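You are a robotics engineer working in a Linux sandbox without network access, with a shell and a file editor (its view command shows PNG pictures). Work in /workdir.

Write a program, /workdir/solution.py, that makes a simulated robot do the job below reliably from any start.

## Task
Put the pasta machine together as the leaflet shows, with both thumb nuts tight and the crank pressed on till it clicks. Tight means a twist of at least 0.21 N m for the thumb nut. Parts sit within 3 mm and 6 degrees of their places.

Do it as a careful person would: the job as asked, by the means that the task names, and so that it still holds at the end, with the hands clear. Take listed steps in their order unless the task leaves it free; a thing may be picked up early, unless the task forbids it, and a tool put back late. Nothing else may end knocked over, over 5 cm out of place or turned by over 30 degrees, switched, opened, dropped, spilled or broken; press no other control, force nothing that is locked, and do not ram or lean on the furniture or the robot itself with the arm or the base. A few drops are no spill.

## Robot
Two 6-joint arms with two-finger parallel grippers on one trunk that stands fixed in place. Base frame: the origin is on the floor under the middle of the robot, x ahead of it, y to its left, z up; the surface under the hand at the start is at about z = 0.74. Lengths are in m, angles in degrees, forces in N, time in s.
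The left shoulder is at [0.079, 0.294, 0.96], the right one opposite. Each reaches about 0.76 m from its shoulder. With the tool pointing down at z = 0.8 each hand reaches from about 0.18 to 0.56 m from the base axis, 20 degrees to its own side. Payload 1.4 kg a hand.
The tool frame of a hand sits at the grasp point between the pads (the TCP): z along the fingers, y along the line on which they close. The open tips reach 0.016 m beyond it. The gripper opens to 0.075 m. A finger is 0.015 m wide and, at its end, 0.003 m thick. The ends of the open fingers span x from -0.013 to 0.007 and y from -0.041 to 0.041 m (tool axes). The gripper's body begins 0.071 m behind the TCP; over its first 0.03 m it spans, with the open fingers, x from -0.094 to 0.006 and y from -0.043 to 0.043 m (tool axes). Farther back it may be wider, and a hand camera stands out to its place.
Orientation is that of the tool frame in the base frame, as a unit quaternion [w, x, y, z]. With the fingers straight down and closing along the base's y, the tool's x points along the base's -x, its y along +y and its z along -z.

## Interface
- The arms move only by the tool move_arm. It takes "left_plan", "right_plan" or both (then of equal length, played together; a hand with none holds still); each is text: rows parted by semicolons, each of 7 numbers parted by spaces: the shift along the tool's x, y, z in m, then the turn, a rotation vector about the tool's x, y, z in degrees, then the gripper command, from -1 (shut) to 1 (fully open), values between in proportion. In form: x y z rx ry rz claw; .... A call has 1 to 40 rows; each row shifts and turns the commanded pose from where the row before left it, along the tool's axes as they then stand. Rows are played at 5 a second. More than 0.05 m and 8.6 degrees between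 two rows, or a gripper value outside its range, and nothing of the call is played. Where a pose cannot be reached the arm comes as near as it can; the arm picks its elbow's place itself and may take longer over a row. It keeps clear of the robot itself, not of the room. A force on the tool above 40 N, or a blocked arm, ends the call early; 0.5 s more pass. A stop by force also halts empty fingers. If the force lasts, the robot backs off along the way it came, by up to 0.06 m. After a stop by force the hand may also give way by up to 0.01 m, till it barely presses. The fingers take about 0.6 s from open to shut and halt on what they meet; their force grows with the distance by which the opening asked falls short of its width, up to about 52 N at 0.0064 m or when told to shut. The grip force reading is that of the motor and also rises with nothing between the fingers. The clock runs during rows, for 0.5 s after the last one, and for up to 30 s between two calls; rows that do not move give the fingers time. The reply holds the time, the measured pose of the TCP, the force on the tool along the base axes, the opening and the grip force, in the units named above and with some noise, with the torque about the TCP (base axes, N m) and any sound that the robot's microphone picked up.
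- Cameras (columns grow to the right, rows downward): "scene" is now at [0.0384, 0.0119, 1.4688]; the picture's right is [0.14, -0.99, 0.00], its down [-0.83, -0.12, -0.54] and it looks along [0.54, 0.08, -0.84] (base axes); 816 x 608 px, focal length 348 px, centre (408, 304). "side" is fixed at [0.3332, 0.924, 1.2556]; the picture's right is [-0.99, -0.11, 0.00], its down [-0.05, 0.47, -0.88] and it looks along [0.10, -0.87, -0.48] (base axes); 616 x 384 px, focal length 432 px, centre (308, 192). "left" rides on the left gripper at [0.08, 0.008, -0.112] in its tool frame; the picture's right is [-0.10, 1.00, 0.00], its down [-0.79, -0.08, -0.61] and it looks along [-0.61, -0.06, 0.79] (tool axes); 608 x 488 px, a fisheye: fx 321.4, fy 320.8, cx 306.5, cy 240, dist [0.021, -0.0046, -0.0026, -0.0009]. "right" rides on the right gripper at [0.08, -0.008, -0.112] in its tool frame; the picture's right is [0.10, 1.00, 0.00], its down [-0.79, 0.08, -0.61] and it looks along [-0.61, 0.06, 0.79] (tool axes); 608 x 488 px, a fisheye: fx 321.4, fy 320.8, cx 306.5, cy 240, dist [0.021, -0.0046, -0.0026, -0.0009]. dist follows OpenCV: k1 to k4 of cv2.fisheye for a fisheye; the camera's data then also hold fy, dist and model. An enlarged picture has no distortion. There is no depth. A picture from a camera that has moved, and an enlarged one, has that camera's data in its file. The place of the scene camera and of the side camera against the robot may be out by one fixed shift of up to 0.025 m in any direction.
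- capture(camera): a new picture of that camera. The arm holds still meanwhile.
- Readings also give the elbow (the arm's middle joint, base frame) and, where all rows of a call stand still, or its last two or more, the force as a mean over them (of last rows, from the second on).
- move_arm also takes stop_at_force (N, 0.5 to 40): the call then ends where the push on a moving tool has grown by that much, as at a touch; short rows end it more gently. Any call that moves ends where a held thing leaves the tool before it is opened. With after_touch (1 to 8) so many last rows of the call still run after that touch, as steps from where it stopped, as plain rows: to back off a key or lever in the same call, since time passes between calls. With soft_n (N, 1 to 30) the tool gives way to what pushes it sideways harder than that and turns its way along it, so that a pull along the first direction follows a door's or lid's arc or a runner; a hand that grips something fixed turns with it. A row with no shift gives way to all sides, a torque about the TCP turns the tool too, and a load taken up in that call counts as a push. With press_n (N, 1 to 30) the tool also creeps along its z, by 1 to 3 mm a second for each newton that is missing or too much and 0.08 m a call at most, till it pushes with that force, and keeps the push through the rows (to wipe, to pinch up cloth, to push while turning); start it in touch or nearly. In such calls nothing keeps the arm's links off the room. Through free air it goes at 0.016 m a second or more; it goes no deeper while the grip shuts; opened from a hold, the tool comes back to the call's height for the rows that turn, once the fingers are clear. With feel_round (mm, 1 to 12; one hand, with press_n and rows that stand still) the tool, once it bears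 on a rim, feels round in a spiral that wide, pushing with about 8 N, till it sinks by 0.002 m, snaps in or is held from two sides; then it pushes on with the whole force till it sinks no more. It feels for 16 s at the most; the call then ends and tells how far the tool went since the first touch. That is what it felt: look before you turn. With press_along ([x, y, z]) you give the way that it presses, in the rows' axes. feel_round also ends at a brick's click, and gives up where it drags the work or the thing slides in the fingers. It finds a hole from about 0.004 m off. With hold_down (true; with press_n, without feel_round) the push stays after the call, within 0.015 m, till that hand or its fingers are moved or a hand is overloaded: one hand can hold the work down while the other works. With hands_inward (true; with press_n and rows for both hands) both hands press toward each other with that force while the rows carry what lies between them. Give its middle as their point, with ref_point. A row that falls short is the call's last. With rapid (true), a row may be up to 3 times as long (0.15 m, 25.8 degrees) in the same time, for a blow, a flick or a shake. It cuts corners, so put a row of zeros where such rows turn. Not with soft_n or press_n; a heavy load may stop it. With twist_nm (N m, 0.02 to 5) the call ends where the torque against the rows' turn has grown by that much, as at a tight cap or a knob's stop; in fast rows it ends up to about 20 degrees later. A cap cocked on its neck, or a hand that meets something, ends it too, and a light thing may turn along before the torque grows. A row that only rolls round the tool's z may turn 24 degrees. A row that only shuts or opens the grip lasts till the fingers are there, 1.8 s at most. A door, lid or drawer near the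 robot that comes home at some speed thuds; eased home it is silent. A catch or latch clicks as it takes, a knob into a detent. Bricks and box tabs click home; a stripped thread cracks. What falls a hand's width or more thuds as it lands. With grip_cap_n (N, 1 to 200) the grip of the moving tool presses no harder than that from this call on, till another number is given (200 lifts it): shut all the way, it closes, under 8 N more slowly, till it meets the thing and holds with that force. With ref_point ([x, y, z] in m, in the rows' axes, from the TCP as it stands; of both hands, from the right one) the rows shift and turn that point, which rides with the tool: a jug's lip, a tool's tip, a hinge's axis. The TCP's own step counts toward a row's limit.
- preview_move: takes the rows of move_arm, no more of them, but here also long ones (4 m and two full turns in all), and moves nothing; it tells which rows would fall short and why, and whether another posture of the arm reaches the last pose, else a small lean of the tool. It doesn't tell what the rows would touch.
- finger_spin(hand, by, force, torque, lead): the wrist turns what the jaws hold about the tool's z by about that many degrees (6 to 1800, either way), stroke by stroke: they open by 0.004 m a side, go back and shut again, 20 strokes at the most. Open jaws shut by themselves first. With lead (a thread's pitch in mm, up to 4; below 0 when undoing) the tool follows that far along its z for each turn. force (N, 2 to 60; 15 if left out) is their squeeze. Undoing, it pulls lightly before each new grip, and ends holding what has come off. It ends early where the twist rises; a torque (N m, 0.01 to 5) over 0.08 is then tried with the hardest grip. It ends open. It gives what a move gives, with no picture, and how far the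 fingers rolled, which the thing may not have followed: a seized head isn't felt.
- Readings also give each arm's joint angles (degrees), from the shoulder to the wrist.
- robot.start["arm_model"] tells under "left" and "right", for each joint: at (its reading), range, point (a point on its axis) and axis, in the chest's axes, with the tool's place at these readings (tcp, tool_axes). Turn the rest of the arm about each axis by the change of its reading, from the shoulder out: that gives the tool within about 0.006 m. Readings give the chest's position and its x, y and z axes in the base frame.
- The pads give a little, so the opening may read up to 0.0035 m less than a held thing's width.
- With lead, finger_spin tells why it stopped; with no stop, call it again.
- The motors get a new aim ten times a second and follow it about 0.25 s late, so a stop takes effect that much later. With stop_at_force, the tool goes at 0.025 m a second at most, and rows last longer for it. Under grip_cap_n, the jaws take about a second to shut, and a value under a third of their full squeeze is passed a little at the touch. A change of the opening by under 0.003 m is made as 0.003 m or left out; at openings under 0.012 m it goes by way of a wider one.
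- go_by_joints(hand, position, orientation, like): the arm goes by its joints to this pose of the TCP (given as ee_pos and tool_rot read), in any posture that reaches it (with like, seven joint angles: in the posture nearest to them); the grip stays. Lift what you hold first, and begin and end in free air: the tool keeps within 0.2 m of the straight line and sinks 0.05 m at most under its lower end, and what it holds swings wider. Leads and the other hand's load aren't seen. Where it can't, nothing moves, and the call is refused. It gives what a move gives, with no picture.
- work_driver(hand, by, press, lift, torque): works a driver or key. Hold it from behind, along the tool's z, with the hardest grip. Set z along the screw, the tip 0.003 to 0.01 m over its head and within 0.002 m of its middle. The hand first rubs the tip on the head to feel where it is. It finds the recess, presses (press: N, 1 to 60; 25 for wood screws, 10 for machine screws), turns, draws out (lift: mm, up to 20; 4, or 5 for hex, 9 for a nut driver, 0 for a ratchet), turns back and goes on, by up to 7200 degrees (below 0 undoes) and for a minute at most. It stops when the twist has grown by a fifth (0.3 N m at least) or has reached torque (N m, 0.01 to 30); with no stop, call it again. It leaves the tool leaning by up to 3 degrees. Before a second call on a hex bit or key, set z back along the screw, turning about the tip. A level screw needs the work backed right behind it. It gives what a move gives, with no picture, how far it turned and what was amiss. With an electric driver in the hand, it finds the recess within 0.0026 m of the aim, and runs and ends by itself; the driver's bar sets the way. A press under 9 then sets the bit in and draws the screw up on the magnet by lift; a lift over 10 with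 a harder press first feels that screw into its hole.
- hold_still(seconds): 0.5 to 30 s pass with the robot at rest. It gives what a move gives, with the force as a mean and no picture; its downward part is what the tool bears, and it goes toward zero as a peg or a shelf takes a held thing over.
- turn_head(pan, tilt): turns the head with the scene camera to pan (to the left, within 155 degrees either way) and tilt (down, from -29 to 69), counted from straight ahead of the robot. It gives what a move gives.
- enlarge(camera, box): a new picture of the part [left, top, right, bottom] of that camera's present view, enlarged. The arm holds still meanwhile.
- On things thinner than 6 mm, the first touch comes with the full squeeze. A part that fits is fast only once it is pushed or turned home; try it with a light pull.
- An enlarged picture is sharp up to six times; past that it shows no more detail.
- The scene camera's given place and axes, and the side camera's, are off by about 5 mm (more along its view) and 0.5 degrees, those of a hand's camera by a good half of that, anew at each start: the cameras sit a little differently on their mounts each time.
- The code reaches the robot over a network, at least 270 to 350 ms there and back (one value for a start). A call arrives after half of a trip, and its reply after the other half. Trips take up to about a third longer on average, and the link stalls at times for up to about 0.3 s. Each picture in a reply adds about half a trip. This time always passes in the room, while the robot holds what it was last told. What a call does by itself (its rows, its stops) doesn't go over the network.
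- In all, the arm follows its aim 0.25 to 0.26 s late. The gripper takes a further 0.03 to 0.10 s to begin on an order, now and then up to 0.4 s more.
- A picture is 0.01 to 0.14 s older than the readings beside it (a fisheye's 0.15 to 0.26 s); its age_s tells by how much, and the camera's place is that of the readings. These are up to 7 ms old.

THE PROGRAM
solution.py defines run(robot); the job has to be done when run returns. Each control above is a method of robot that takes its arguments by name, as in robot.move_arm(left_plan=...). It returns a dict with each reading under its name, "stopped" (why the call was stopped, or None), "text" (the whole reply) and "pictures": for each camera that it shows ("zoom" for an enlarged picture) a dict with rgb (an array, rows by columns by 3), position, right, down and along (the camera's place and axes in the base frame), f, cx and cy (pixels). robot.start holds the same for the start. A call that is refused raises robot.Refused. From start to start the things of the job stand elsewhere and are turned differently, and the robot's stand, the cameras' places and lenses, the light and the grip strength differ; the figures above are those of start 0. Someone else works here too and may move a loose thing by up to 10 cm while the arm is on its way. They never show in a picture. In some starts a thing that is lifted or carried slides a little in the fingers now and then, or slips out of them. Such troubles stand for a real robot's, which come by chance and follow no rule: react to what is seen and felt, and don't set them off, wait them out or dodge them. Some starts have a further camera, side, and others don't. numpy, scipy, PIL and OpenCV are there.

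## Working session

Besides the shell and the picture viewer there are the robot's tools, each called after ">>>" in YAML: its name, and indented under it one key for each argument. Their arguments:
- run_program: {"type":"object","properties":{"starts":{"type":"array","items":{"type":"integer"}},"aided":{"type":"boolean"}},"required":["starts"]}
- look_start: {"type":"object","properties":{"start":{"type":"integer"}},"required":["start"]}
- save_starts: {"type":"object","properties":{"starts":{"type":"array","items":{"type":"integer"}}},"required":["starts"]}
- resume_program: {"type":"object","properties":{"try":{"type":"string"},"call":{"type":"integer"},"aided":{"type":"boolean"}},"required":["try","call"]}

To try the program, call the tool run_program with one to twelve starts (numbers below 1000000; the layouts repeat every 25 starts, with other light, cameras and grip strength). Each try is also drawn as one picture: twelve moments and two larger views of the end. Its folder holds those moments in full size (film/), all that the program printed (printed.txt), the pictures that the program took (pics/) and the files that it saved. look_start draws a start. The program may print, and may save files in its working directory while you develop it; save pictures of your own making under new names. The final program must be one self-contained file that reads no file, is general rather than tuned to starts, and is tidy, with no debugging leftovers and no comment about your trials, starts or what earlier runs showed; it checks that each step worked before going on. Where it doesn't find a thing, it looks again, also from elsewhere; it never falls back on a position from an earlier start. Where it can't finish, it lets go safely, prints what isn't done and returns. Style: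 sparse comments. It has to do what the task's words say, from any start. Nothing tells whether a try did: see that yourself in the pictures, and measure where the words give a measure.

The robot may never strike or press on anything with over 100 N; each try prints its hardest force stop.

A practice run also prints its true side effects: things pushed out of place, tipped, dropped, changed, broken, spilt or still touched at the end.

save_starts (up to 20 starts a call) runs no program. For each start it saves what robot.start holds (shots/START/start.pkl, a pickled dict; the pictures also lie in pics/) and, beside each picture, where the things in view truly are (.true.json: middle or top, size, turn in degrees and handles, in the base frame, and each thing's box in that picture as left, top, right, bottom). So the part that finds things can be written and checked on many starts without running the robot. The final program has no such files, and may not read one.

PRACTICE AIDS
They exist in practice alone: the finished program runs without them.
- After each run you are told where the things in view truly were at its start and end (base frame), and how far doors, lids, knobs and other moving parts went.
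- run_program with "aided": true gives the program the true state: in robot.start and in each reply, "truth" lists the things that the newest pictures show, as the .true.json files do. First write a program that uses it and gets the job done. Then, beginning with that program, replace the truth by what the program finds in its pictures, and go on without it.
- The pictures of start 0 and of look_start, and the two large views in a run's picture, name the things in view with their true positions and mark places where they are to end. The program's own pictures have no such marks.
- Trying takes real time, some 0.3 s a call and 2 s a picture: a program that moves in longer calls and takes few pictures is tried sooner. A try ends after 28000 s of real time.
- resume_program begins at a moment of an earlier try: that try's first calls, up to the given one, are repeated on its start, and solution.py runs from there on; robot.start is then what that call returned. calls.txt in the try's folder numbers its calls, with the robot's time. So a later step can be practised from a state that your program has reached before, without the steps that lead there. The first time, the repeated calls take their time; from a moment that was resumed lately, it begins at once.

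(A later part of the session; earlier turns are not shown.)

```bash
cd /workdir; cat src/30_kin.py src/35_hand.py src/40_arm.py
```

```text
# ---------------------------------------------------------------- arm geometry

def spin(k, angles):
    """Rotations about axis k, one for each angle (degrees), as poses."""
    c, s = np.cos(np.radians(angles)), np.sin(np.radians(angles))
    i, j = (k + 1) % 3, (k + 2) % 3
    M = np.zeros(np.shape(angles) + (4, 4))
    M[..., k, k] = M[..., 3, 3] = 1
    M[..., i, i], M[..., j, j], M[..., j, i], M[..., i, j] = c, c, s, -s
    return M


class Linkage:
    """Six joints in degrees: swing, shoulder, elbow, wrist pitch, wrist yaw and roll."""

    SHOULDER, UPPER, FORE, WRIST, TCP = 0.02, 0.264, (0.245, 0.06), 0.074, (0.044, 0, 0.1663)
    AXES = (2, 1, 1, 1, 2, 0)
    LISTED = [0, 1, 3, 4, 5, 6]

    def __init__(self, start, name):
        model, side = start["arm_model"][name], 1 if name == "right" else -1
        self.base = np.r_[model["point"][0][:2], model["point"][1][2]] + np.round(start["chest position"], 3)
        self.signs, self.zeros = np.array([side, 1, 1, 1, -side, side]), np.array([0, 0, 90, 0, 90, 0])
        self.low, self.high = np.sort([self.from_listed(ends) for ends in np.array(model["range"]).T], axis=0)
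        self.links = [shift(self.base), shift(self.SHOULDER, 0, 0), shift(0, 0, self.UPPER),
                      shift(self.FORE[0], 0, self.FORE[1]), shift(self.WRIST, 0, 0), np.eye(4)]
        self.tool = turn(Y, 90) @ shift(self.TCP)

    def from_listed(self, angles):
        return (np.asarray(angles)[self.LISTED] - self.zeros) * self.signs

    def chain(self, q):
        frames = [np.eye(4)]
        for i, (link, k) in enumerate(zip(self.links, self.AXES)):
            frames.append(frames[-1] @ link @ spin(k, q[..., i]))
        return frames[1:]

    def forward(self, q):
        return self.chain(q)[-1] @ self.tool

    def inverse(self, T):
        """Joint angles for tool poses, and how many degrees they keep from the joints' ends."""
        wrist = T[..., :3, 3] - T[..., :3, :3] @ self.TCP - self.base
        swung = np.degrees(np.arctan2(wrist[..., 1], wrist[..., 0]))
        R = spin(2, -swung)[..., :3, :3] @ T[..., :3, :3]
        y, z = R[..., 1], R[..., 2]
        pitch = np.arctan2(-z[..., 2], z[..., 0])
        out = np.hypot(wrist[..., 0], wrist[..., 1]) - self.SHOULDER - self.WRIST * np.cos(pitch)
        up = wrist[..., 2] + self.WRIST * np.sin(pitch)
        span, fore = np.hypot(out, up), np.hypot(*self.FORE)
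        cosine = (self.UPPER ** 2 + span ** 2 - fore ** 2) / (2 * self.UPPER * span)
        shoulder = np.arctan2(out, up) - np.arccos(np.clip(cosine, -1, 1))
        slope = (np.arctan2(self.UPPER * np.cos(shoulder) - up, out - self.UPPER * np.sin(shoulder))
                 + np.arctan2(self.FORE[1], self.FORE[0]))
        top = np.stack([np.sin(pitch), 0 * pitch, np.cos(pitch)], -1)
        roll = np.arctan2((y * top).sum(-1), (y * np.cross(top, z)).sum(-1))
        angles = [shoulder, slope - shoulder, pitch - slope, np.arcsin(np.clip(z[..., 1], -1, 1)), roll]
        q = wrap(np.stack([swung, *np.degrees(angles)], -1))
        return q, np.where(cosine < 1, self.margin(q), -90)

    def margin(self, q):
        stretch = (q[..., 2] + 66) / 2
        return np.minimum(np.minimum(q - self.low, self.high - q).min(-1), stretch)
# ---------------------------------------------------------------- the hand's shape

FINGER_SECTIONS = ((16, -7, 3), (-10, -29, 7), (-40, -58, 17), (-55, -94, 22), (-72, -94, 22))
PALM = [Box((-94, 7), (-43, 43), (-101, -69), HAND), Rod(2, (-44, 0), (-140, -101), 33, HAND),
        Box((-85, -3), (-42, 42), (-205, -135), HAND)]
CAMERA = [Box((70, 110), (-24, 24), (-137, -96), HAND), Box((-15, 75), (-8, 8), (-130, -110), HAND)]
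LINKS = [Shape([Rod(2, (0, 0), (-100, 25), 42, OTHER)]),
         Shape([Box((-25, 25), (-32, 32), (-20, 180), OTHER), Box((-32, 32), (-44, 44), (180, 295), OTHER)]),
         Shape([Box((-25, 90), (-44, 44), (0, 85), OTHER), Box((90, 275), (-32, 32), (35, 85), OTHER)]),
         Shape([Box((-25, 105), (-38, 38), (-30, 65), OTHER)])]
FULL_GAP = 75 * MM


def finger(inner, side=1, extra=0):
    rings = [((back - extra, 6.5 + extra), sorted([side * (inner - extra / 2), side * (inner + thick + extra)]),
              z + extra * (z > 0)) for z, back, thick in FINGER_SECTIONS]
    return [Taper(a, b, HAND) for a, b in zip(rings, rings[1:])]


def hand_shape(opening):
    """The hand as it hides things from its camera, a little larger than life."""
    return Shape(PALM + [solid for side in SIDES for solid in finger(opening / MM / 2, side, 2)])


class Field:
    """Distances from some solids, tabulated."""

    def __init__(self, solids, grain, reach):
        shape = Shape(solids)
        self.lo, self.grain = shape.lo - reach, grain
        grid = np.stack(np.meshgrid(*map(np.arange, self.lo, shape.hi + reach, [grain] * 3), indexing="ij"), -1)
        self.table = np.float32([shape.distance(layer.reshape(-1, 3)).reshape(layer.shape[:2]) for layer in grid])

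    def __call__(self, *coordinates):
        index = [np.clip((c - lo) / self.grain + 0.5, 0, n - 1).astype(np.int32)
                 for c, lo, n in zip(coordinates, self.lo.tolist(), self.table.shape)]
        return self.table[tuple(index)]


FINGER_FIELD, BODY_FIELD = Field(finger(0), MM, 30 * MM), Field(PALM + CAMERA, 3 * MM, 40 * MM)


def in_tool(tools, points):
    tools, points = np.float32(tools), np.float32(points)
    return tools[:, :3, :3].transpose(0, 2, 1) @ (points.T[None] - tools[:, :3, 3:])


def clearance(tools, narrow, wide, points):
    """How near the points come to the hand at each tool pose, with its opening between narrow and wide."""
    room = np.full(len(tools), 0.03)
    narrow, wide = (np.broadcast_to(np.float32(v) / 2, len(tools))[:, None] for v in (narrow, wide))
    for i in range(0, len(tools) if len(points) else 0, 40):
        part = slice(i, i + 40)
        x, y, z = in_tool(tools[part], points).transpose(1, 0, 2)
        out = np.abs(y) - np.clip(np.abs(y), narrow[part], wide[part])
        room[part] = np.minimum(FINGER_FIELD(x, out, z).min(1), BODY_FIELD(x, y, z).min(1) - 3 * MM)
    return room


def extremes(tools, wide):
    """The hand's outermost points at each tool pose; the first eight are the finger tips'."""
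    tips = np.array([(x, s * y, z, s) for z, back, thick in (FINGER_SECTIONS[0], FINGER_SECTIONS[3])
                     for x in (back, 6.5) for y in (0, thick) for s in SIDES])
    rest = np.vstack([Shape([solid]).corners for solid in (PALM[0], PALM[2], CAMERA[0])])
    local = np.vstack([tips[:, :3] * MM, rest]) + np.multiply.outer(
        np.broadcast_to(wide, len(tools)) / 2, np.outer(np.r_[tips[:, 3], np.zeros(len(rest))], Y))
    return local @ tools[:, :3, :3].transpose(0, 2, 1) + tools[:, None, :3, 3]
# ---------------------------------------------------------------- moving and looking

class Trouble(Exception):
    """A move or a check has failed; the step may be tried again."""


class Missing(Trouble):
    """A part is not where it was seen."""


class Lost(Trouble):
    """A part has slipped out of the hand."""


class Link:
    def __init__(self, robot):
        self.robot, self.reading = robot, dict(robot.start)

    def call(self, control, **arguments):
        reply = getattr(self.robot, control)(**arguments)
        self.reading.update({key: value for key, value in reply.items() if key != "pictures"})
        return reply

    def picture(self, camera, box=None):
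        if box is None:
            return self.call("capture", camera=camera)["pictures"][camera]
        return self.call("enlarge", camera=camera, box=[int(v) for v in box])["pictures"]["zoom"]


class Arm(Linkage):
    """An arm with its calibration: a shift of the base, joint offsets, and the camera's seat on the hand."""

    SPREAD = np.r_[[0.012] * 3, [1.5] * 3, [4] * 3, [0.0025] * 3, [0.006] * 3]
    PLAY, STICK = 0.15, 0.2

    def __init__(self, link, name):
        super().__init__(link.robot.start, name)
        self.link, self.name = link, name
        self.errors, self.calibrated = np.zeros(15), False
        self.read = self.reading()
        self.command, self.sag, self.way, self.slack = self.read.copy(), np.zeros(6), np.zeros(6), 0.0
        self.lens = View(link.robot.start["pictures"][name])
        self.mount = inv(self.forward(self.read)) @ self.lens.pose
        self.white, self.claw, self.load = np.float32([120, 125, 120]), 1.0, None

    def value(self, key):
        return np.array(self.link.reading[f"{self.name}_{key}"])

    def reading(self):
        """The joint angles, sharpened by the tool's pose, which is read more finely."""
        q = self.from_listed(self.value("joint angles"))
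        T = pose(Rotation.from_quat(np.roll(self.value("tool_rot"), -1)).as_matrix(), self.value("ee_pos"))
        back, weights = inv(self.forward(q)), np.repeat([1e4, 1e3], 3)
        J = np.array([untwist(back @ A) * weights / 0.01 for A in self.forward(q + 0.01 * np.eye(6))]).T
        return q + np.linalg.solve(J.T @ J + np.eye(6) / 0.04 ** 2, J.T @ (untwist(back @ T) * weights))

    def update(self):
        before, self.read = self.read, self.reading()
        self.slack = float(np.clip(self.slack - (self.read - before)[0], -self.PLAY, self.PLAY))

    @property
    def q(self):
        return self.read + self.slack * np.eye(6)[0]

    @property
    def opening(self):
        return float(self.value("finger_gap"))

    def tool_at(self, q, errors=None):
        errors = self.errors if errors is None else errors
        return shift(errors[:3]) @ self.forward(q + errors[3:9])

    def camera_at(self, q, errors=None):
        errors = self.errors if errors is None else errors
        return self.tool_at(q, errors) @ self.mount @ twist(errors[9:])

    @property
    def pose(self):
        return self.tool_at(self.q)

    def bodies(self):
        return [*zip(LINKS, self.chain(self.q)), (Shape(hand_shape(self.opening).solids + CAMERA), self.pose)]

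    def solve(self, T):
        q, margin = self.inverse(shift(-self.errors[:3]) @ T)
        q = q - self.errors[3:9]
        return q, np.where(margin > -90, self.margin(q), -90)

    def rows(self, commands):
        rows, last = [], self.command
        for q in commands:
            for n in itertools.count(1):
                poses = self.forward(np.linspace(last, q, n + 1))
                steps = np.array([untwist(inv(A) @ B) for A, B in zip(poses, poses[1:])])
                steps[:, 3:] = np.degrees(steps[:, 3:])
                if np.all(np.linalg.norm(steps.reshape(-1, 2, 3), axis=2) < (0.045, 8.3)):
                    break
            rows += [" ".join(f"{v:.6f}" for v in (*step, self.claw)) for step in steps]
            last = q
        return rows

    def play(self, commands, **options):
        """Plays commanded joint angles, and tells why that was cut short, if it was."""
        rows = self.rows(commands)
        self.command = np.array(commands[-1])
        for first in range(0, len(rows), 40):
            reply = self.link.call("move_arm", **{f"{self.name}_plan": "; ".join(rows[first:first + 40])}, **options)
            self.update()
            stopped = reply["stopped"] or next((key for key in reply if "out of reach" in key), None)
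            if stopped:
                self.command, self.way = self.read + self.sag, np.zeros(6)
                return stopped
        return None

    def follow(self, path, **options):
        """Takes the joints along a path, leading each by its sag and its friction."""
        commands, last = [], self.q
        for q in path:
            self.way = np.where(np.abs(q - last) > 0.06, np.sign(q - last), self.way)
            commands.append(q + self.sag + self.lead())
            last = q
        return self.play(commands, **options)

    def lead(self):
        return self.way * (self.STICK + self.PLAY * np.eye(6)[0])

    def joints(self, poses):
        q, margin = self.solve(np.asarray(poses))
        if np.min(margin) < 0.5:
            raise Trouble(f"out of the {self.name} arm's reach")
        return q

    def straight(self, T, step=0.02, start=None):
        """Joint angles along the straight way to a pose."""
        start = self.pose if start is None else start
        distance, degrees = gap(start, T)
        n = int(max(distance / step, degrees / 7)) + 1
        return self.joints([blend(start, T, (i + 1) / n) for i in range(n)])

    def run(self, path, within=2 * MM, tries=3):
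        """Follows a path through free air and corrects the end by the readings."""
        goal = path[-1]
        for _ in range(tries):
            stopped = self.follow(path)
            if stopped:
                raise Trouble(f"the {self.name} arm was stopped: {stopped}")
            miss = goal - self.q
            self.sag = self.sag + np.clip(miss, -3, 3) * np.where(np.abs(miss) > 0.3, 1, 0.7)
            distance, degrees = gap(self.pose, self.tool_at(goal))
            if distance < within and degrees < 0.6 + 300 * within:
                return
            path = [goal]

    def go(self, T, within=2 * MM, step=0.02, tries=3):
        self.run(self.straight(T, step), within, tries)

    def touch(self, T, direction, beyond, step=0.004):
        """Moves to a pose at which something should be met, and aims a little beyond it."""
        return self.follow(self.straight(shift(direction * beyond) @ T, step))

    def set_opening(self, opening):
        self.claw = float(np.clip(2 * opening / FULL_GAP - 1, -1, 1))

    def grip(self, opening, **options):
        self.set_opening(opening)
        self.play([self.command], **options)

    def look(self, points=None):
        """A picture from the hand, enlarged round some points, and the hand as it stands in it."""
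        box = None
        if points is not None:
            pixels = self.lens.placed(self.camera_at(self.q)).pixels(points)
            size = np.array(self.lens.image.shape[1::-1])
            middle = np.clip((pixels.min(0) + pixels.max(0)) / 2, 70, size - 70)
            half = np.clip(np.ptp(pixels, axis=0) / 2 + 8, 55, 190)
            box = [*np.maximum(middle - half, 0), *np.minimum(middle + half, size)]
        picture = self.link.picture(self.name, box)
        self.update()
        return View(picture, self.white).placed(self.camera_at(self.q)), (hand_shape(self.opening), self.pose)

    def calibrate(self, sights, shape, F):
        """Fits the errors to sights of a shape at pose F: joint angles with its pose as the camera saw it."""
        def residuals(scaled):
            rows = [scaled]
            for q, seen in sights:
                M = self.camera_at(q, scaled * self.SPREAD) @ seen
                rows += [(apply(M, shape.middle) - apply(F, shape.middle)) / (0.8 * MM), logm(M @ inv(F)) / 0.003]
            return np.concatenate(rows)

        best = least_squares(residuals, self.errors / self.SPREAD, loss="soft_l1", f_scale=2.5)
        self.errors = best.x * self.SPREAD
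        return best.fun[15:].reshape(-1, 6)
```

```bash
cd /workdir; cat src/50_scene.py src/60_grips.py src/65_plan.py
```

```text
# ---------------------------------------------------------------- what is where

PARTS = {"guard": 1, "grooved roller": 2, "feed table": 1, "keeper": 2, "drive roller": 1, "smooth roller": 1,
         "block": 4, "gear": 4, "crank": 1, "nut": 2}
FRAME, STAND = SHAPES["frame"], (SHAPES["stand"], np.eye(4))


class Part:
    """A part at a pose; once it is fitted, seat is its pose in the frame."""

    def __init__(self, kind, M, merit=1.0):
        self.kind, self.pose, self.merit, self.seat = kind, M, merit, None

    @property
    def body(self):
        return self.kind.shape, self.pose

    @property
    def middle(self):
        return apply(self.pose, self.kind.shape.middle)


def circle(centre, radius):
    return centre[:2] + radius * spin(2, np.arange(0, 360, 15))[:, :2, 0]


def within(ring, points):
    """Whether points lie in a convex polygon that runs anticlockwise."""
    inward = (np.roll(ring, -1, 0) - ring) @ [[0, 1], [-1, 0]]
    return np.all(points[..., :2] @ inward.T > (ring * inward).sum(1), axis=-1)


def levelled(M):
    return pose(turn(Z, heading(M[:3, 0])), (*M[:2, 3], TABLE_Z))


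def stitch(link, points, zoom=4):
    """One sharp picture from the head of all that lies between some points, made of enlarged tiles."""
    picture = link.picture("scene")
    size, pixels = np.array(picture["rgb"].shape[1::-1]), View(picture).pixels(points)
    low, high = np.maximum(pixels.min(0), 0).astype(int), np.minimum(pixels.max(0), size).astype(int)
    image = cv2.resize(picture["rgb"][low[1]:high[1], low[0]:high[0]], None, fx=zoom, fy=zoom)
    whole = {"rgb": image, "f": zoom * picture["f"], "cx": zoom * (picture["cx"] - low[0]),
             "cy": zoom * (picture["cy"] - low[1]), **{k: picture[k] for k in ("position", "right", "down", "along")}}
    base, cuts = image.copy(), [np.linspace(a, b, int(np.ceil((b - a) * 3.6 / n)) + 1) for a, b, n in zip(low, high, size)]
    for (left, right), (top, bottom) in itertools.product(*(zip(c, c[1:]) for c in cuts)):
        tile = link.picture("scene", np.clip([left - 1, top - 1, right + 1, bottom + 1], 0, np.tile(size, 2)))
        k = whole["f"] / tile["f"]
        A = np.c_[k * np.eye(2), [whole[c] - 0.5 - k * (tile[c] - 0.5) for c in ("cx", "cy")]]
        under = cv2.warpAffine(base, A, tile["rgb"].shape[1::-1], flags=cv2.WARP_INVERSE_MAP, borderMode=cv2.BORDER_REPLICATE)
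        gain = np.median(((under[::4, ::4] + 1.0) / (tile["rgb"][::4, ::4] + 1.0)).reshape(-1, 3), 0)
        cv2.warpAffine(np.uint8(np.clip(tile["rgb"] * gain, 0, 255)), A, image.shape[1::-1], image,
                       cv2.INTER_LINEAR, cv2.BORDER_TRANSPARENT)
    return whole


class Scene:
    def __init__(self):
        self.frame, self.eye, self.white, self.bench, self.region = [None] * 5
        self.mats, self.fixtures, self.parts, self.phantoms = [], [STAND], [], []
        self.cloth, self.spots, self.cradles = np.zeros((0, 3)), [], []

    def floor(self, xy):
        xy = np.asarray(xy)[..., :2]
        on = [np.all(np.abs((xy - M[:2, 3]) @ M[:2, :2]) < SHAPES["mat"].hi[:2], axis=-1) for M in self.mats]
        return np.where(np.any(on, axis=0), MAT_Z, TABLE_Z)

    def set_frame(self, F):
        self.frame = levelled(F)
        for part in self.fitted():
            part.pose = self.frame @ part.seat

    def fitted(self):
        return [part for part in self.parts if part.seat is not None]

    def loose(self, kind=None):
        return [part for part in self.parts if part.seat is None and kind in (None, part.kind)]

    def bodies(self, *without):
        frame = [] if self.frame is None else [(FRAME, self.frame)]
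        return [*frame, *self.fixtures, *(part.body for part in self.parts if part not in without)]

    def points(self, centre, *without, near=0.075, far=0.27):
        """Points on everything round a place: dense near it, sparse farther off."""
        return gather(self.bodies(*without), centre, near, far, self.cloth)

    def find_bench(self, picture):
        """Finds the frame, the leaflet and the mats in a picture from the head."""
        view = View(picture)
        centre = view.on_plane(view.centre, MAT_Z)[0, :2]
        view.white = self.white = mat_colour(view, centre, [STAND])
        frames = search(view, KINDS["frame"], 1, circle(centre, 0.6), lambda xy: TABLE_Z, [STAND], 2)
        if not frames or frames[0][0] < 0.25:
            return False
        self.frame, self.fixtures = levelled(frames[0][1]), [STAND]
        leaflets = search(view, KINDS["leaflet"], 1, circle(2 * centre, 0.7), lambda xy: TABLE_Z, self.bodies(), 2)
        self.fixtures += [(SHAPES["leaflet"], M) for merit, M in leaflets[:1] if merit > 0.4]
        mats = find_mats(view, self.frame[:2, 3], self.bodies())
        self.mats = sorted((M for _, M in mats), key=lambda M: heading(M[:3, 3]))
        self.bench = turn(Z, heading(self.mats[1][:3, 3] - self.mats[0][:3, 3]) - 90)
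        self.region = self.outline((0.06, 0.15), 0.15)
        return min(score for score, _ in mats) > 0.55

    def outline(self, before, beyond):
        """The rectangle round both mats, widened on its near and right sides and on the other two."""
        corners = np.vstack([apply(inv(self.bench) @ M, SHAPES["mat"].corners) for M in self.mats])[:, :2]
        (x0, y0), (x1, y1) = corners.min(0) - before, corners.max(0) + beyond
        return np.array([(x0, y0), (x1, y0), (x1, y1), (x0, y1)]) @ self.bench[:2, :2].T

    def level(self, view):
        """Sets the head camera right by the frame, which stands flat on the table."""
        found = refine(view, FRAME, self.frame, (15, 15, 15, 1, 1, 2), self.fixtures, 0.02, 4 * MM).pose
        self.frame = levelled(found)
        self.eye = self.frame @ inv(found) @ view.pose
        right = view.placed(self.eye)

        def carried(shape, M, blur):
            M = pose(M, right.on_plane(view.pixels(M[:3, 3]), TABLE_Z)[0])
            return fit(right, shape, M, (4, 4, 0.3, 0.2, 0.2, 1), [STAND, (FRAME, self.frame)], blur).pose

        self.mats = [levelled(carried(SHAPES["mat"], M, 3 * MM)) for M in self.mats]
        self.fixtures[1:] = [(shape, carried(shape, M, 5 * MM)) for shape, M in self.fixtures[1:]]

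    def read(self, view, arms):
        """Finds the frame and the loose parts anew in a sharp picture from the head."""
        if self.eye is None:
            self.level(view)
        view, self.parts = view.placed(self.eye), self.fitted()
        self.sight_frame(view)
        for name, count in PARTS.items():
            self.collect(view, KINDS[name], count - sum(part.kind.name == name for part in self.parts), self.region, arms)
        self.map_table(view, arms)
        self.cradles = self.cradles or [(part.kind, part.pose) for part in self.parts if part.kind.lift]
        show_survey(self, view)  #dev

    def sight_frame(self, view):
        others = [*self.fixtures, *(part.body for part in self.fitted())]
        found = refine(view, FRAME, self.frame, (20, 20, 0.5, 0.2, 0.2, 8), others, 0.03, 4 * MM)
        if found.support < 0.35:
            frames = search(view, KINDS["frame"], 1, self.region, lambda xy: TABLE_Z, self.fixtures, 1)
            found = found._replace(pose=frames[0][1]) if frames and frames[0][0] > 0.2 else found
        self.set_frame(found.pose)

    def collect(self, view, kind, count, region, others=()):
        if count <= 0:
            return []
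        known = [*self.bodies(), *others]
        parts = [Part(kind, M, merit) for merit, M in search(view, kind, count, region, self.floor, known) if merit > 0.17]
        parts = [part for part in parts if not any(
            kind is other and norm(part.middle - place) < 0.012 for other, place in self.phantoms)][:count]
        self.parts += parts
        return parts

    def map_table(self, view, arms):
        """Notes where the cloth lies, and bare level spots on which a part may be put down."""
        grain, small = 2 * MM, view.halved(2)
        points, colours, seen = plan_view(small, self.region.mean(0), 0.7, grain, self.bodies() + arms)
        inside = [within(ring, points) for ring in (self.outline((0, 0.35), 0.3), self.outline(-0.005, 0))]
        logs = np.log(colours / view.white + 0.1)
        blue = (seen & inside[0] & (logs[..., 2] - logs[..., 0] > 0.4))[::4, ::4]
        self.cloth = np.vstack([points[::4, ::4][blue] + height * Z for height in (0.005, 0.025)])
        busy = np.abs(cv2.GaussianBlur(logs, (0, 0), 0.8) - cv2.GaussianBlur(logs, (0, 0), 4)).max(2) > 0.13
        step = cv2.morphologyEx(np.float32(self.floor(points)), cv2.MORPH_GRADIENT, np.ones((3, 3))) > MM
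        room = cv2.distanceTransform(np.uint8(seen & inside[1] & ~busy & ~step), cv2.DIST_L2, 5) * grain
        self.spots = []
        while room.max() > 0.02 and len(self.spots) < 40:
            peak = np.unravel_index(room.argmax(), room.shape)
            self.spots.append((points[peak][:2], float(room[peak])))
            cv2.circle(room, (int(peak[1]), int(peak[0])), int(0.06 / grain), 0, -1)


def gather(bodies, centre, near, far, extra=np.zeros((0, 3))):
    found = [extra[np.linalg.norm(extra - centre, axis=1) < far]]
    for shape, M in bodies:
        distance = shape.bound.distance(apply(inv(M), [centre]))[0]
        for spacing, low, high in ((3 * MM, 0, near), (10 * MM, near, far)):
            if distance < high:
                points = apply(M, shape.skin(spacing * (1 + (shape.size > 0.4))))
                distances = np.linalg.norm(points - centre, axis=1)
                found.append(points[(distances >= low) & (distances < high) & (points[:, 2] > TABLE_Z + MM)])
    return np.vstack(found)
# ---------------------------------------------------------------- ways to hold a part, and its seats

TAKE_GAP, FREE_GAP = 10 * MM, 6 * MM


def grips_at(point, closing, width, leans, depths, cost=0.0, both=False, aside=0):
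    """Tool poses round a point (mm) that come from above, leaning about the line on which they close."""
    for y, lean, (depth, extra) in itertools.product((closing, -closing)[:1 + both], leans, depths.items()):
        z = turn(y, lean)[:3, :3] @ -Z
        R = np.c_[np.cross(y, z), y, z]
        yield pose(R, (np.array(point) - R @ (aside, 0, depth)) * MM), width * MM, cost + extra


def grip_options(name):
    leans, round_leans = range(-45, 46, 15), range(0, 360, 15)
    if "roller" in name:
        return [grips_at((s, 0, 0), Y, 30.4, leans, {6: 0, 11: 0.4}, (s / 20) ** 2, name == "drive roller")
                for s in range(-32, 33, 8)]
    if name == "gear":
        return [grips_at((0, 0, 0), Y, 31, range(-90, 91, 15), {11: 0, 8: 0.3}, aside=aside, cost=cost)
                for aside, cost in ((2, 0), (-1, 0.5))]
    if name == "block":
        depths = {9: 0, 12: 0.2, 14: 0.8}
        return [grips_at((0, 0, 6), Y, 22, round_leans, depths), grips_at((0, 0, 5), X, 19, round_leans, depths, 0.5)]
    if name == "keeper":
        return [grips_at((0, s, 4), X, 27, leans, {11: 0, 13: 0.5}, abs(s) / 30) for s in range(-36, 37, 12)]
    if name == "nut":
        return [grips_at((0, 0, 10.8), Y, 27, round_leans, {10: 0, 13: 0.5})]
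    if name == "feed table":
        return [grips_at((s, 0, 6), Y, 48.2, leans, {10: 0, 13: 0.5}, abs(s) / 30) for s in range(-40, 41, 20)]
    if name == "guard":
        return [grips_at((8.7, 0, 130), closing, width, range(-60, 61, 15), {8: 0, 11: 0.5}, both=True)
                for closing, width in ((Y, 13), (X, 16.7))]
    return [((turn(X, side, np.array([0, 0, -52 * MM])) @ G, width, cost)
             for side in (-90, 90) for G, width, cost in grips_at((s, 0, -52), Y, 22, leans, {8: 0}, abs(s - 42) / 10, True))
            for s in (36, 42, 48)]


class Grips:
    """All grips of a kind, as tool poses in the part's axes."""

    def __init__(self, kind):
        tools, widths, costs = map(np.array, zip(*itertools.chain(*grip_options(kind.name))))
        free = clearance(tools, widths + 3 * MM, widths + TAKE_GAP, kind.shape.skin(2 * MM)) > 0.5 * MM
        self.tools, self.widths, self.costs = tools[free], widths[free], costs[free]


GRIPS = {name: Grips(KINDS[name]) for name in PARTS}


class Seat:
    """A place in the frame; the part comes from the direction way and first can touch at the distance entry."""

    def __init__(self, name, label, place, way, entry):
        self.kind, self.label, self.pose = KINDS[name], label, shift(np.array(place) * MM)
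        self.way, self.entry = way, entry * MM
        self.turns = spin(0, np.arange(0, 360, 15)) if name == "crank" else self.kind.turns

    def back(self, distance):
        return shift(self.way * distance) @ self.pose


def leaflet_steps():
    """The seats in the leaflet's order; within a step the order is free."""
    slots, plates = list(zip(("front", "back"), SLOTS)), list(zip(("gear side", "crank side"), PLATES))
    steps = []
    for level, z, names in (("lower", LOW_AXLE, ("grooved roller", "drive roller")),
                            ("upper", HIGH_AXLE, ("grooved roller", "smooth roller"))):
        steps.append([Seat(name, f"{level} {slot} roller", (15, y, z), Z, PLATE_TOP + 15.2 - z)
                      for name, (slot, y) in zip(names, slots)])
        steps.append([Seat("gear", f"{level} {slot} gear", (-64.7, y, z), -X, 18) for slot, y in slots])
    return steps + [
        [Seat("block", f"{slot} {side} block", (x, y, PLATE_TOP), Z, 16.5) for side, x in plates for slot, y in slots],
        [Seat("keeper", f"{side} keeper", (x, MID_Y, 144.5), Z, 21.5) for side, x in plates],
        [Seat("nut", f"{side} nut", (x, MID_Y, 154.5), Z, 11.5) for side, x in plates],
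        [Seat("feed table", "feed table", (15, 78, 82), Z, 10), Seat("guard", "guard", (-92.1, MID_Y, 12), Z, 12.8)],
        [Seat("crank", "crank", (98, SLOTS[1], LOW_AXLE), X, 20.5)]]
# ---------------------------------------------------------------- choosing grips

RELAY, STAND_OFF, LIFT = 8.0, 0.06, 0.035


def lean_of(tools):
    return np.degrees(np.arccos(np.clip(-tools[..., 2, 2], -1, 1)))


def reach_costs(arm, tools, away):
    """The cost of tool poses for an arm, which also has to back off from them along the tool and by away."""
    margins = arm.solve(tools)[1]
    for moved in (lambda T: T @ shift(-0.7 * STAND_OFF * Z), lambda T: shift(away) @ T):
        ok = margins > 2
        margins[ok] = np.minimum(margins[ok], arm.solve(moved(tools[ok]))[1])
    return np.where(margins > 2, 4 * (1 - ramp(margins, 2, 16)) ** 2, np.inf)


def room_costs(room, least):
    return np.where(room > least, 2.5 * (1 - ramp(room, least, least + 5 * MM)) ** 2, np.inf)


def floor_costs(tools, widths, floor):
    points = extremes(tools, widths + TAKE_GAP)
    heights = points[..., 2] - floor(points)
    return room_costs(np.minimum(heights[:, :8].min(1) + MM, heights[:, 8:].min(1) - 4 * MM), 2 * MM)


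class Options:
    """Ways to hold a part at one pose: tool poses, each with its grip's number and a cost."""

    def __init__(self, kind, M, turns, tilts=(0,)):
        self.grips = GRIPS[kind.name]
        tools = M @ turns[:, None] @ self.grips.tools @ spin(0, np.array(tilts))[:, None, None]
        tilt, turned, index = np.indices(tools.shape[:3])
        costs = self.grips.costs[index] + (lean_of(tools) / 40) ** 2 + (np.array(tilts)[tilt] / 7) ** 2
        keep = lean_of(tools) < 63
        self.tools, self.index, self.costs, self.parts = tools[keep], index[keep], costs[keep], (M @ turns)[turned[keep]]

    @property
    def widths(self):
        return self.grips.widths[self.index]

    def add(self, costs):
        self.costs = self.costs + costs
        return self.only(np.isfinite(self.costs))

    def only(self, keep):
        self.tools, self.index, self.costs, self.parts = (a[keep] for a in (self.tools, self.index, self.costs, self.parts))
        return self

    def moved(self, M):
        other = copy.copy(self)
        other.tools, other.parts = M @ self.tools, M @ self.parts
        return other

    def rate(self, arms, away):
        self.rated = np.array([self.costs + reach_costs(arm, self.tools, away) for arm in arms])
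        self.holds = np.full((len(arms), len(self.grips.costs)), np.inf)
        for hold, rated in zip(self.holds, self.rated):
            np.minimum.at(hold, self.index, rated)
        return self

    def best(self, hold):
        return int(np.argmin(np.where(self.index == hold[1], self.rated[hold[0]], np.inf)))


def table_options(scene, arms, kind, M, without, tilts=(0,)):
    """Ways to take a part that lies at M, or to lay it there."""
    options = Options(kind, M, kind.turns, tilts)
    options.add(floor_costs(options.tools, options.widths, scene.floor))
    options.only(np.any([arm.solve(options.tools)[1] > 2 for arm in arms], 0))
    points = scene.points(apply(M, kind.shape.middle), without)
    options.add(room_costs(clearance(options.tools, options.widths, options.widths + TAKE_GAP, points), 1.5 * MM))
    return options.rate(arms, LIFT * Z)


def seat_options(seat, bodies):
    """Ways to hold a part in its seat among the bodies that are there already, all in the frame's axes."""
    options = Options(seat.kind, seat.pose, seat.turns)
    options.add(floor_costs(options.tools, options.widths, lambda points: 0))
    options.only(np.abs(options.tools[:, 2, 1]) < 0.55)
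    if seat.kind.name == "nut":
        options.only(lean_of(options.tools) < 1)
    points = gather([(shape, shift(TABLE_Z * Z) @ M) for shape, M in bodies], seat.pose[:3, 3] + TABLE_Z * Z, 0.075, 0.27)
    room = clearance(options.tools, options.widths, options.widths + FREE_GAP, points - TABLE_Z * Z)
    return options.add(room_costs(room, 0.5 * MM))


class Depots:
    """Places to lay a part down on its way, to change the grip or the hand."""

    def __init__(self, scene, arms, part):
        kind, poses, holds = part.kind, [], []
        reach = norm((kind.shape.hi - kind.shape.lo)[:2]) / 2 + 4 * MM
        taken = gather([body for body in scene.bodies(part) if body is not STAND], scene.frame[:3, 3], 0, 1)
        spots = [xy for xy, room in scene.spots if room > reach and np.linalg.norm(taken[:, :2] - xy, axis=1).min() > reach]
        for R in kind.attitudes(15) if spots else ():
            options = Options(kind, lying(kind, R, (0, 0), -kind.lift), kind.turns)
            options.add(floor_costs(options.tools, options.widths, lambda points: 0) + unsteady(kind, R))
            for xy in spots:
                place = shift(*xy, scene.floor(xy))
                poses.append(place @ lying(kind, R, (0, 0), -kind.lift))
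                holds.append(options.moved(place).rate(arms, LIFT * Z).holds)
        self.checked = {}
        for other, M in scene.cradles:
            for N in (M, M @ turn(Z, 180)) if other.shape.girth == kind.shape.girth and not overlaps(
                    kind.shape, M, scene.bodies(part)) else ():
                self.checked[len(poses)] = table_options(scene, arms, kind, N, part)
                holds.append(self.checked[len(poses)].holds)
                poses.append(N)
        self.poses, self.holds = poses, np.reshape(holds, (len(poses), len(arms), len(GRIPS[kind.name].costs)))

    def spread(self, holds):
        """The costs of holds after each further lay-down."""
        stages = [holds]
        for _ in range(3 if self.poses else 0):
            stages.append(((stages[-1] + self.holds).min((1, 2))[:, None, None] + self.holds).min(0) + RELAY)
        return np.array(stages)


def unsteady(kind, R):
    """What a way to lie costs because the part may roll off or topple."""
    if kind.round and angle(R[:3, :3] @ kind.axis, Z) % 179 > 1:
        return 12
    return 1.5 * (kind.name == "block" and R[2, 2] > 0.9)


Leg = namedtuple("Leg", "cost hold depot")


def first_leg(scene, arms, part, start, goal, depots=None):
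    """The cheapest way from the holds at the start to those at the goal: its first hold, and where that ends."""
    direct = start + goal
    if direct.min() < RELAY + 3:
        return Leg(direct.min(), np.unravel_index(direct.argmin(), direct.shape), None)
    depots = depots or Depots(scene, arms, part)
    while True:
        stages = depots.spread(goal)
        totals = stages + start
        count, *hold = np.unravel_index(totals.argmin(), totals.shape)
        chain, held = [], tuple(hold)
        for stage in stages[:count][::-1] if np.isfinite(totals.min()) else ():
            onward = depots.holds + stage
            chain.append(int(np.argmin(onward.min((1, 2)) + depots.holds[:, held[0], held[1]])))
            held = np.unravel_index(onward[chain[-1]].argmin(), stage.shape)
        unchecked = set(chain) - set(depots.checked)
        if not unchecked:
            return Leg(totals.min(), tuple(hold), depots.checked[chain[0]] if chain else None)
        for i in unchecked:
            options = depots.checked[i] = table_options(scene, arms, part.kind, depots.poses[i], part)
            depots.holds[i] = options.holds + unsteady(part.kind, depots.poses[i])
```

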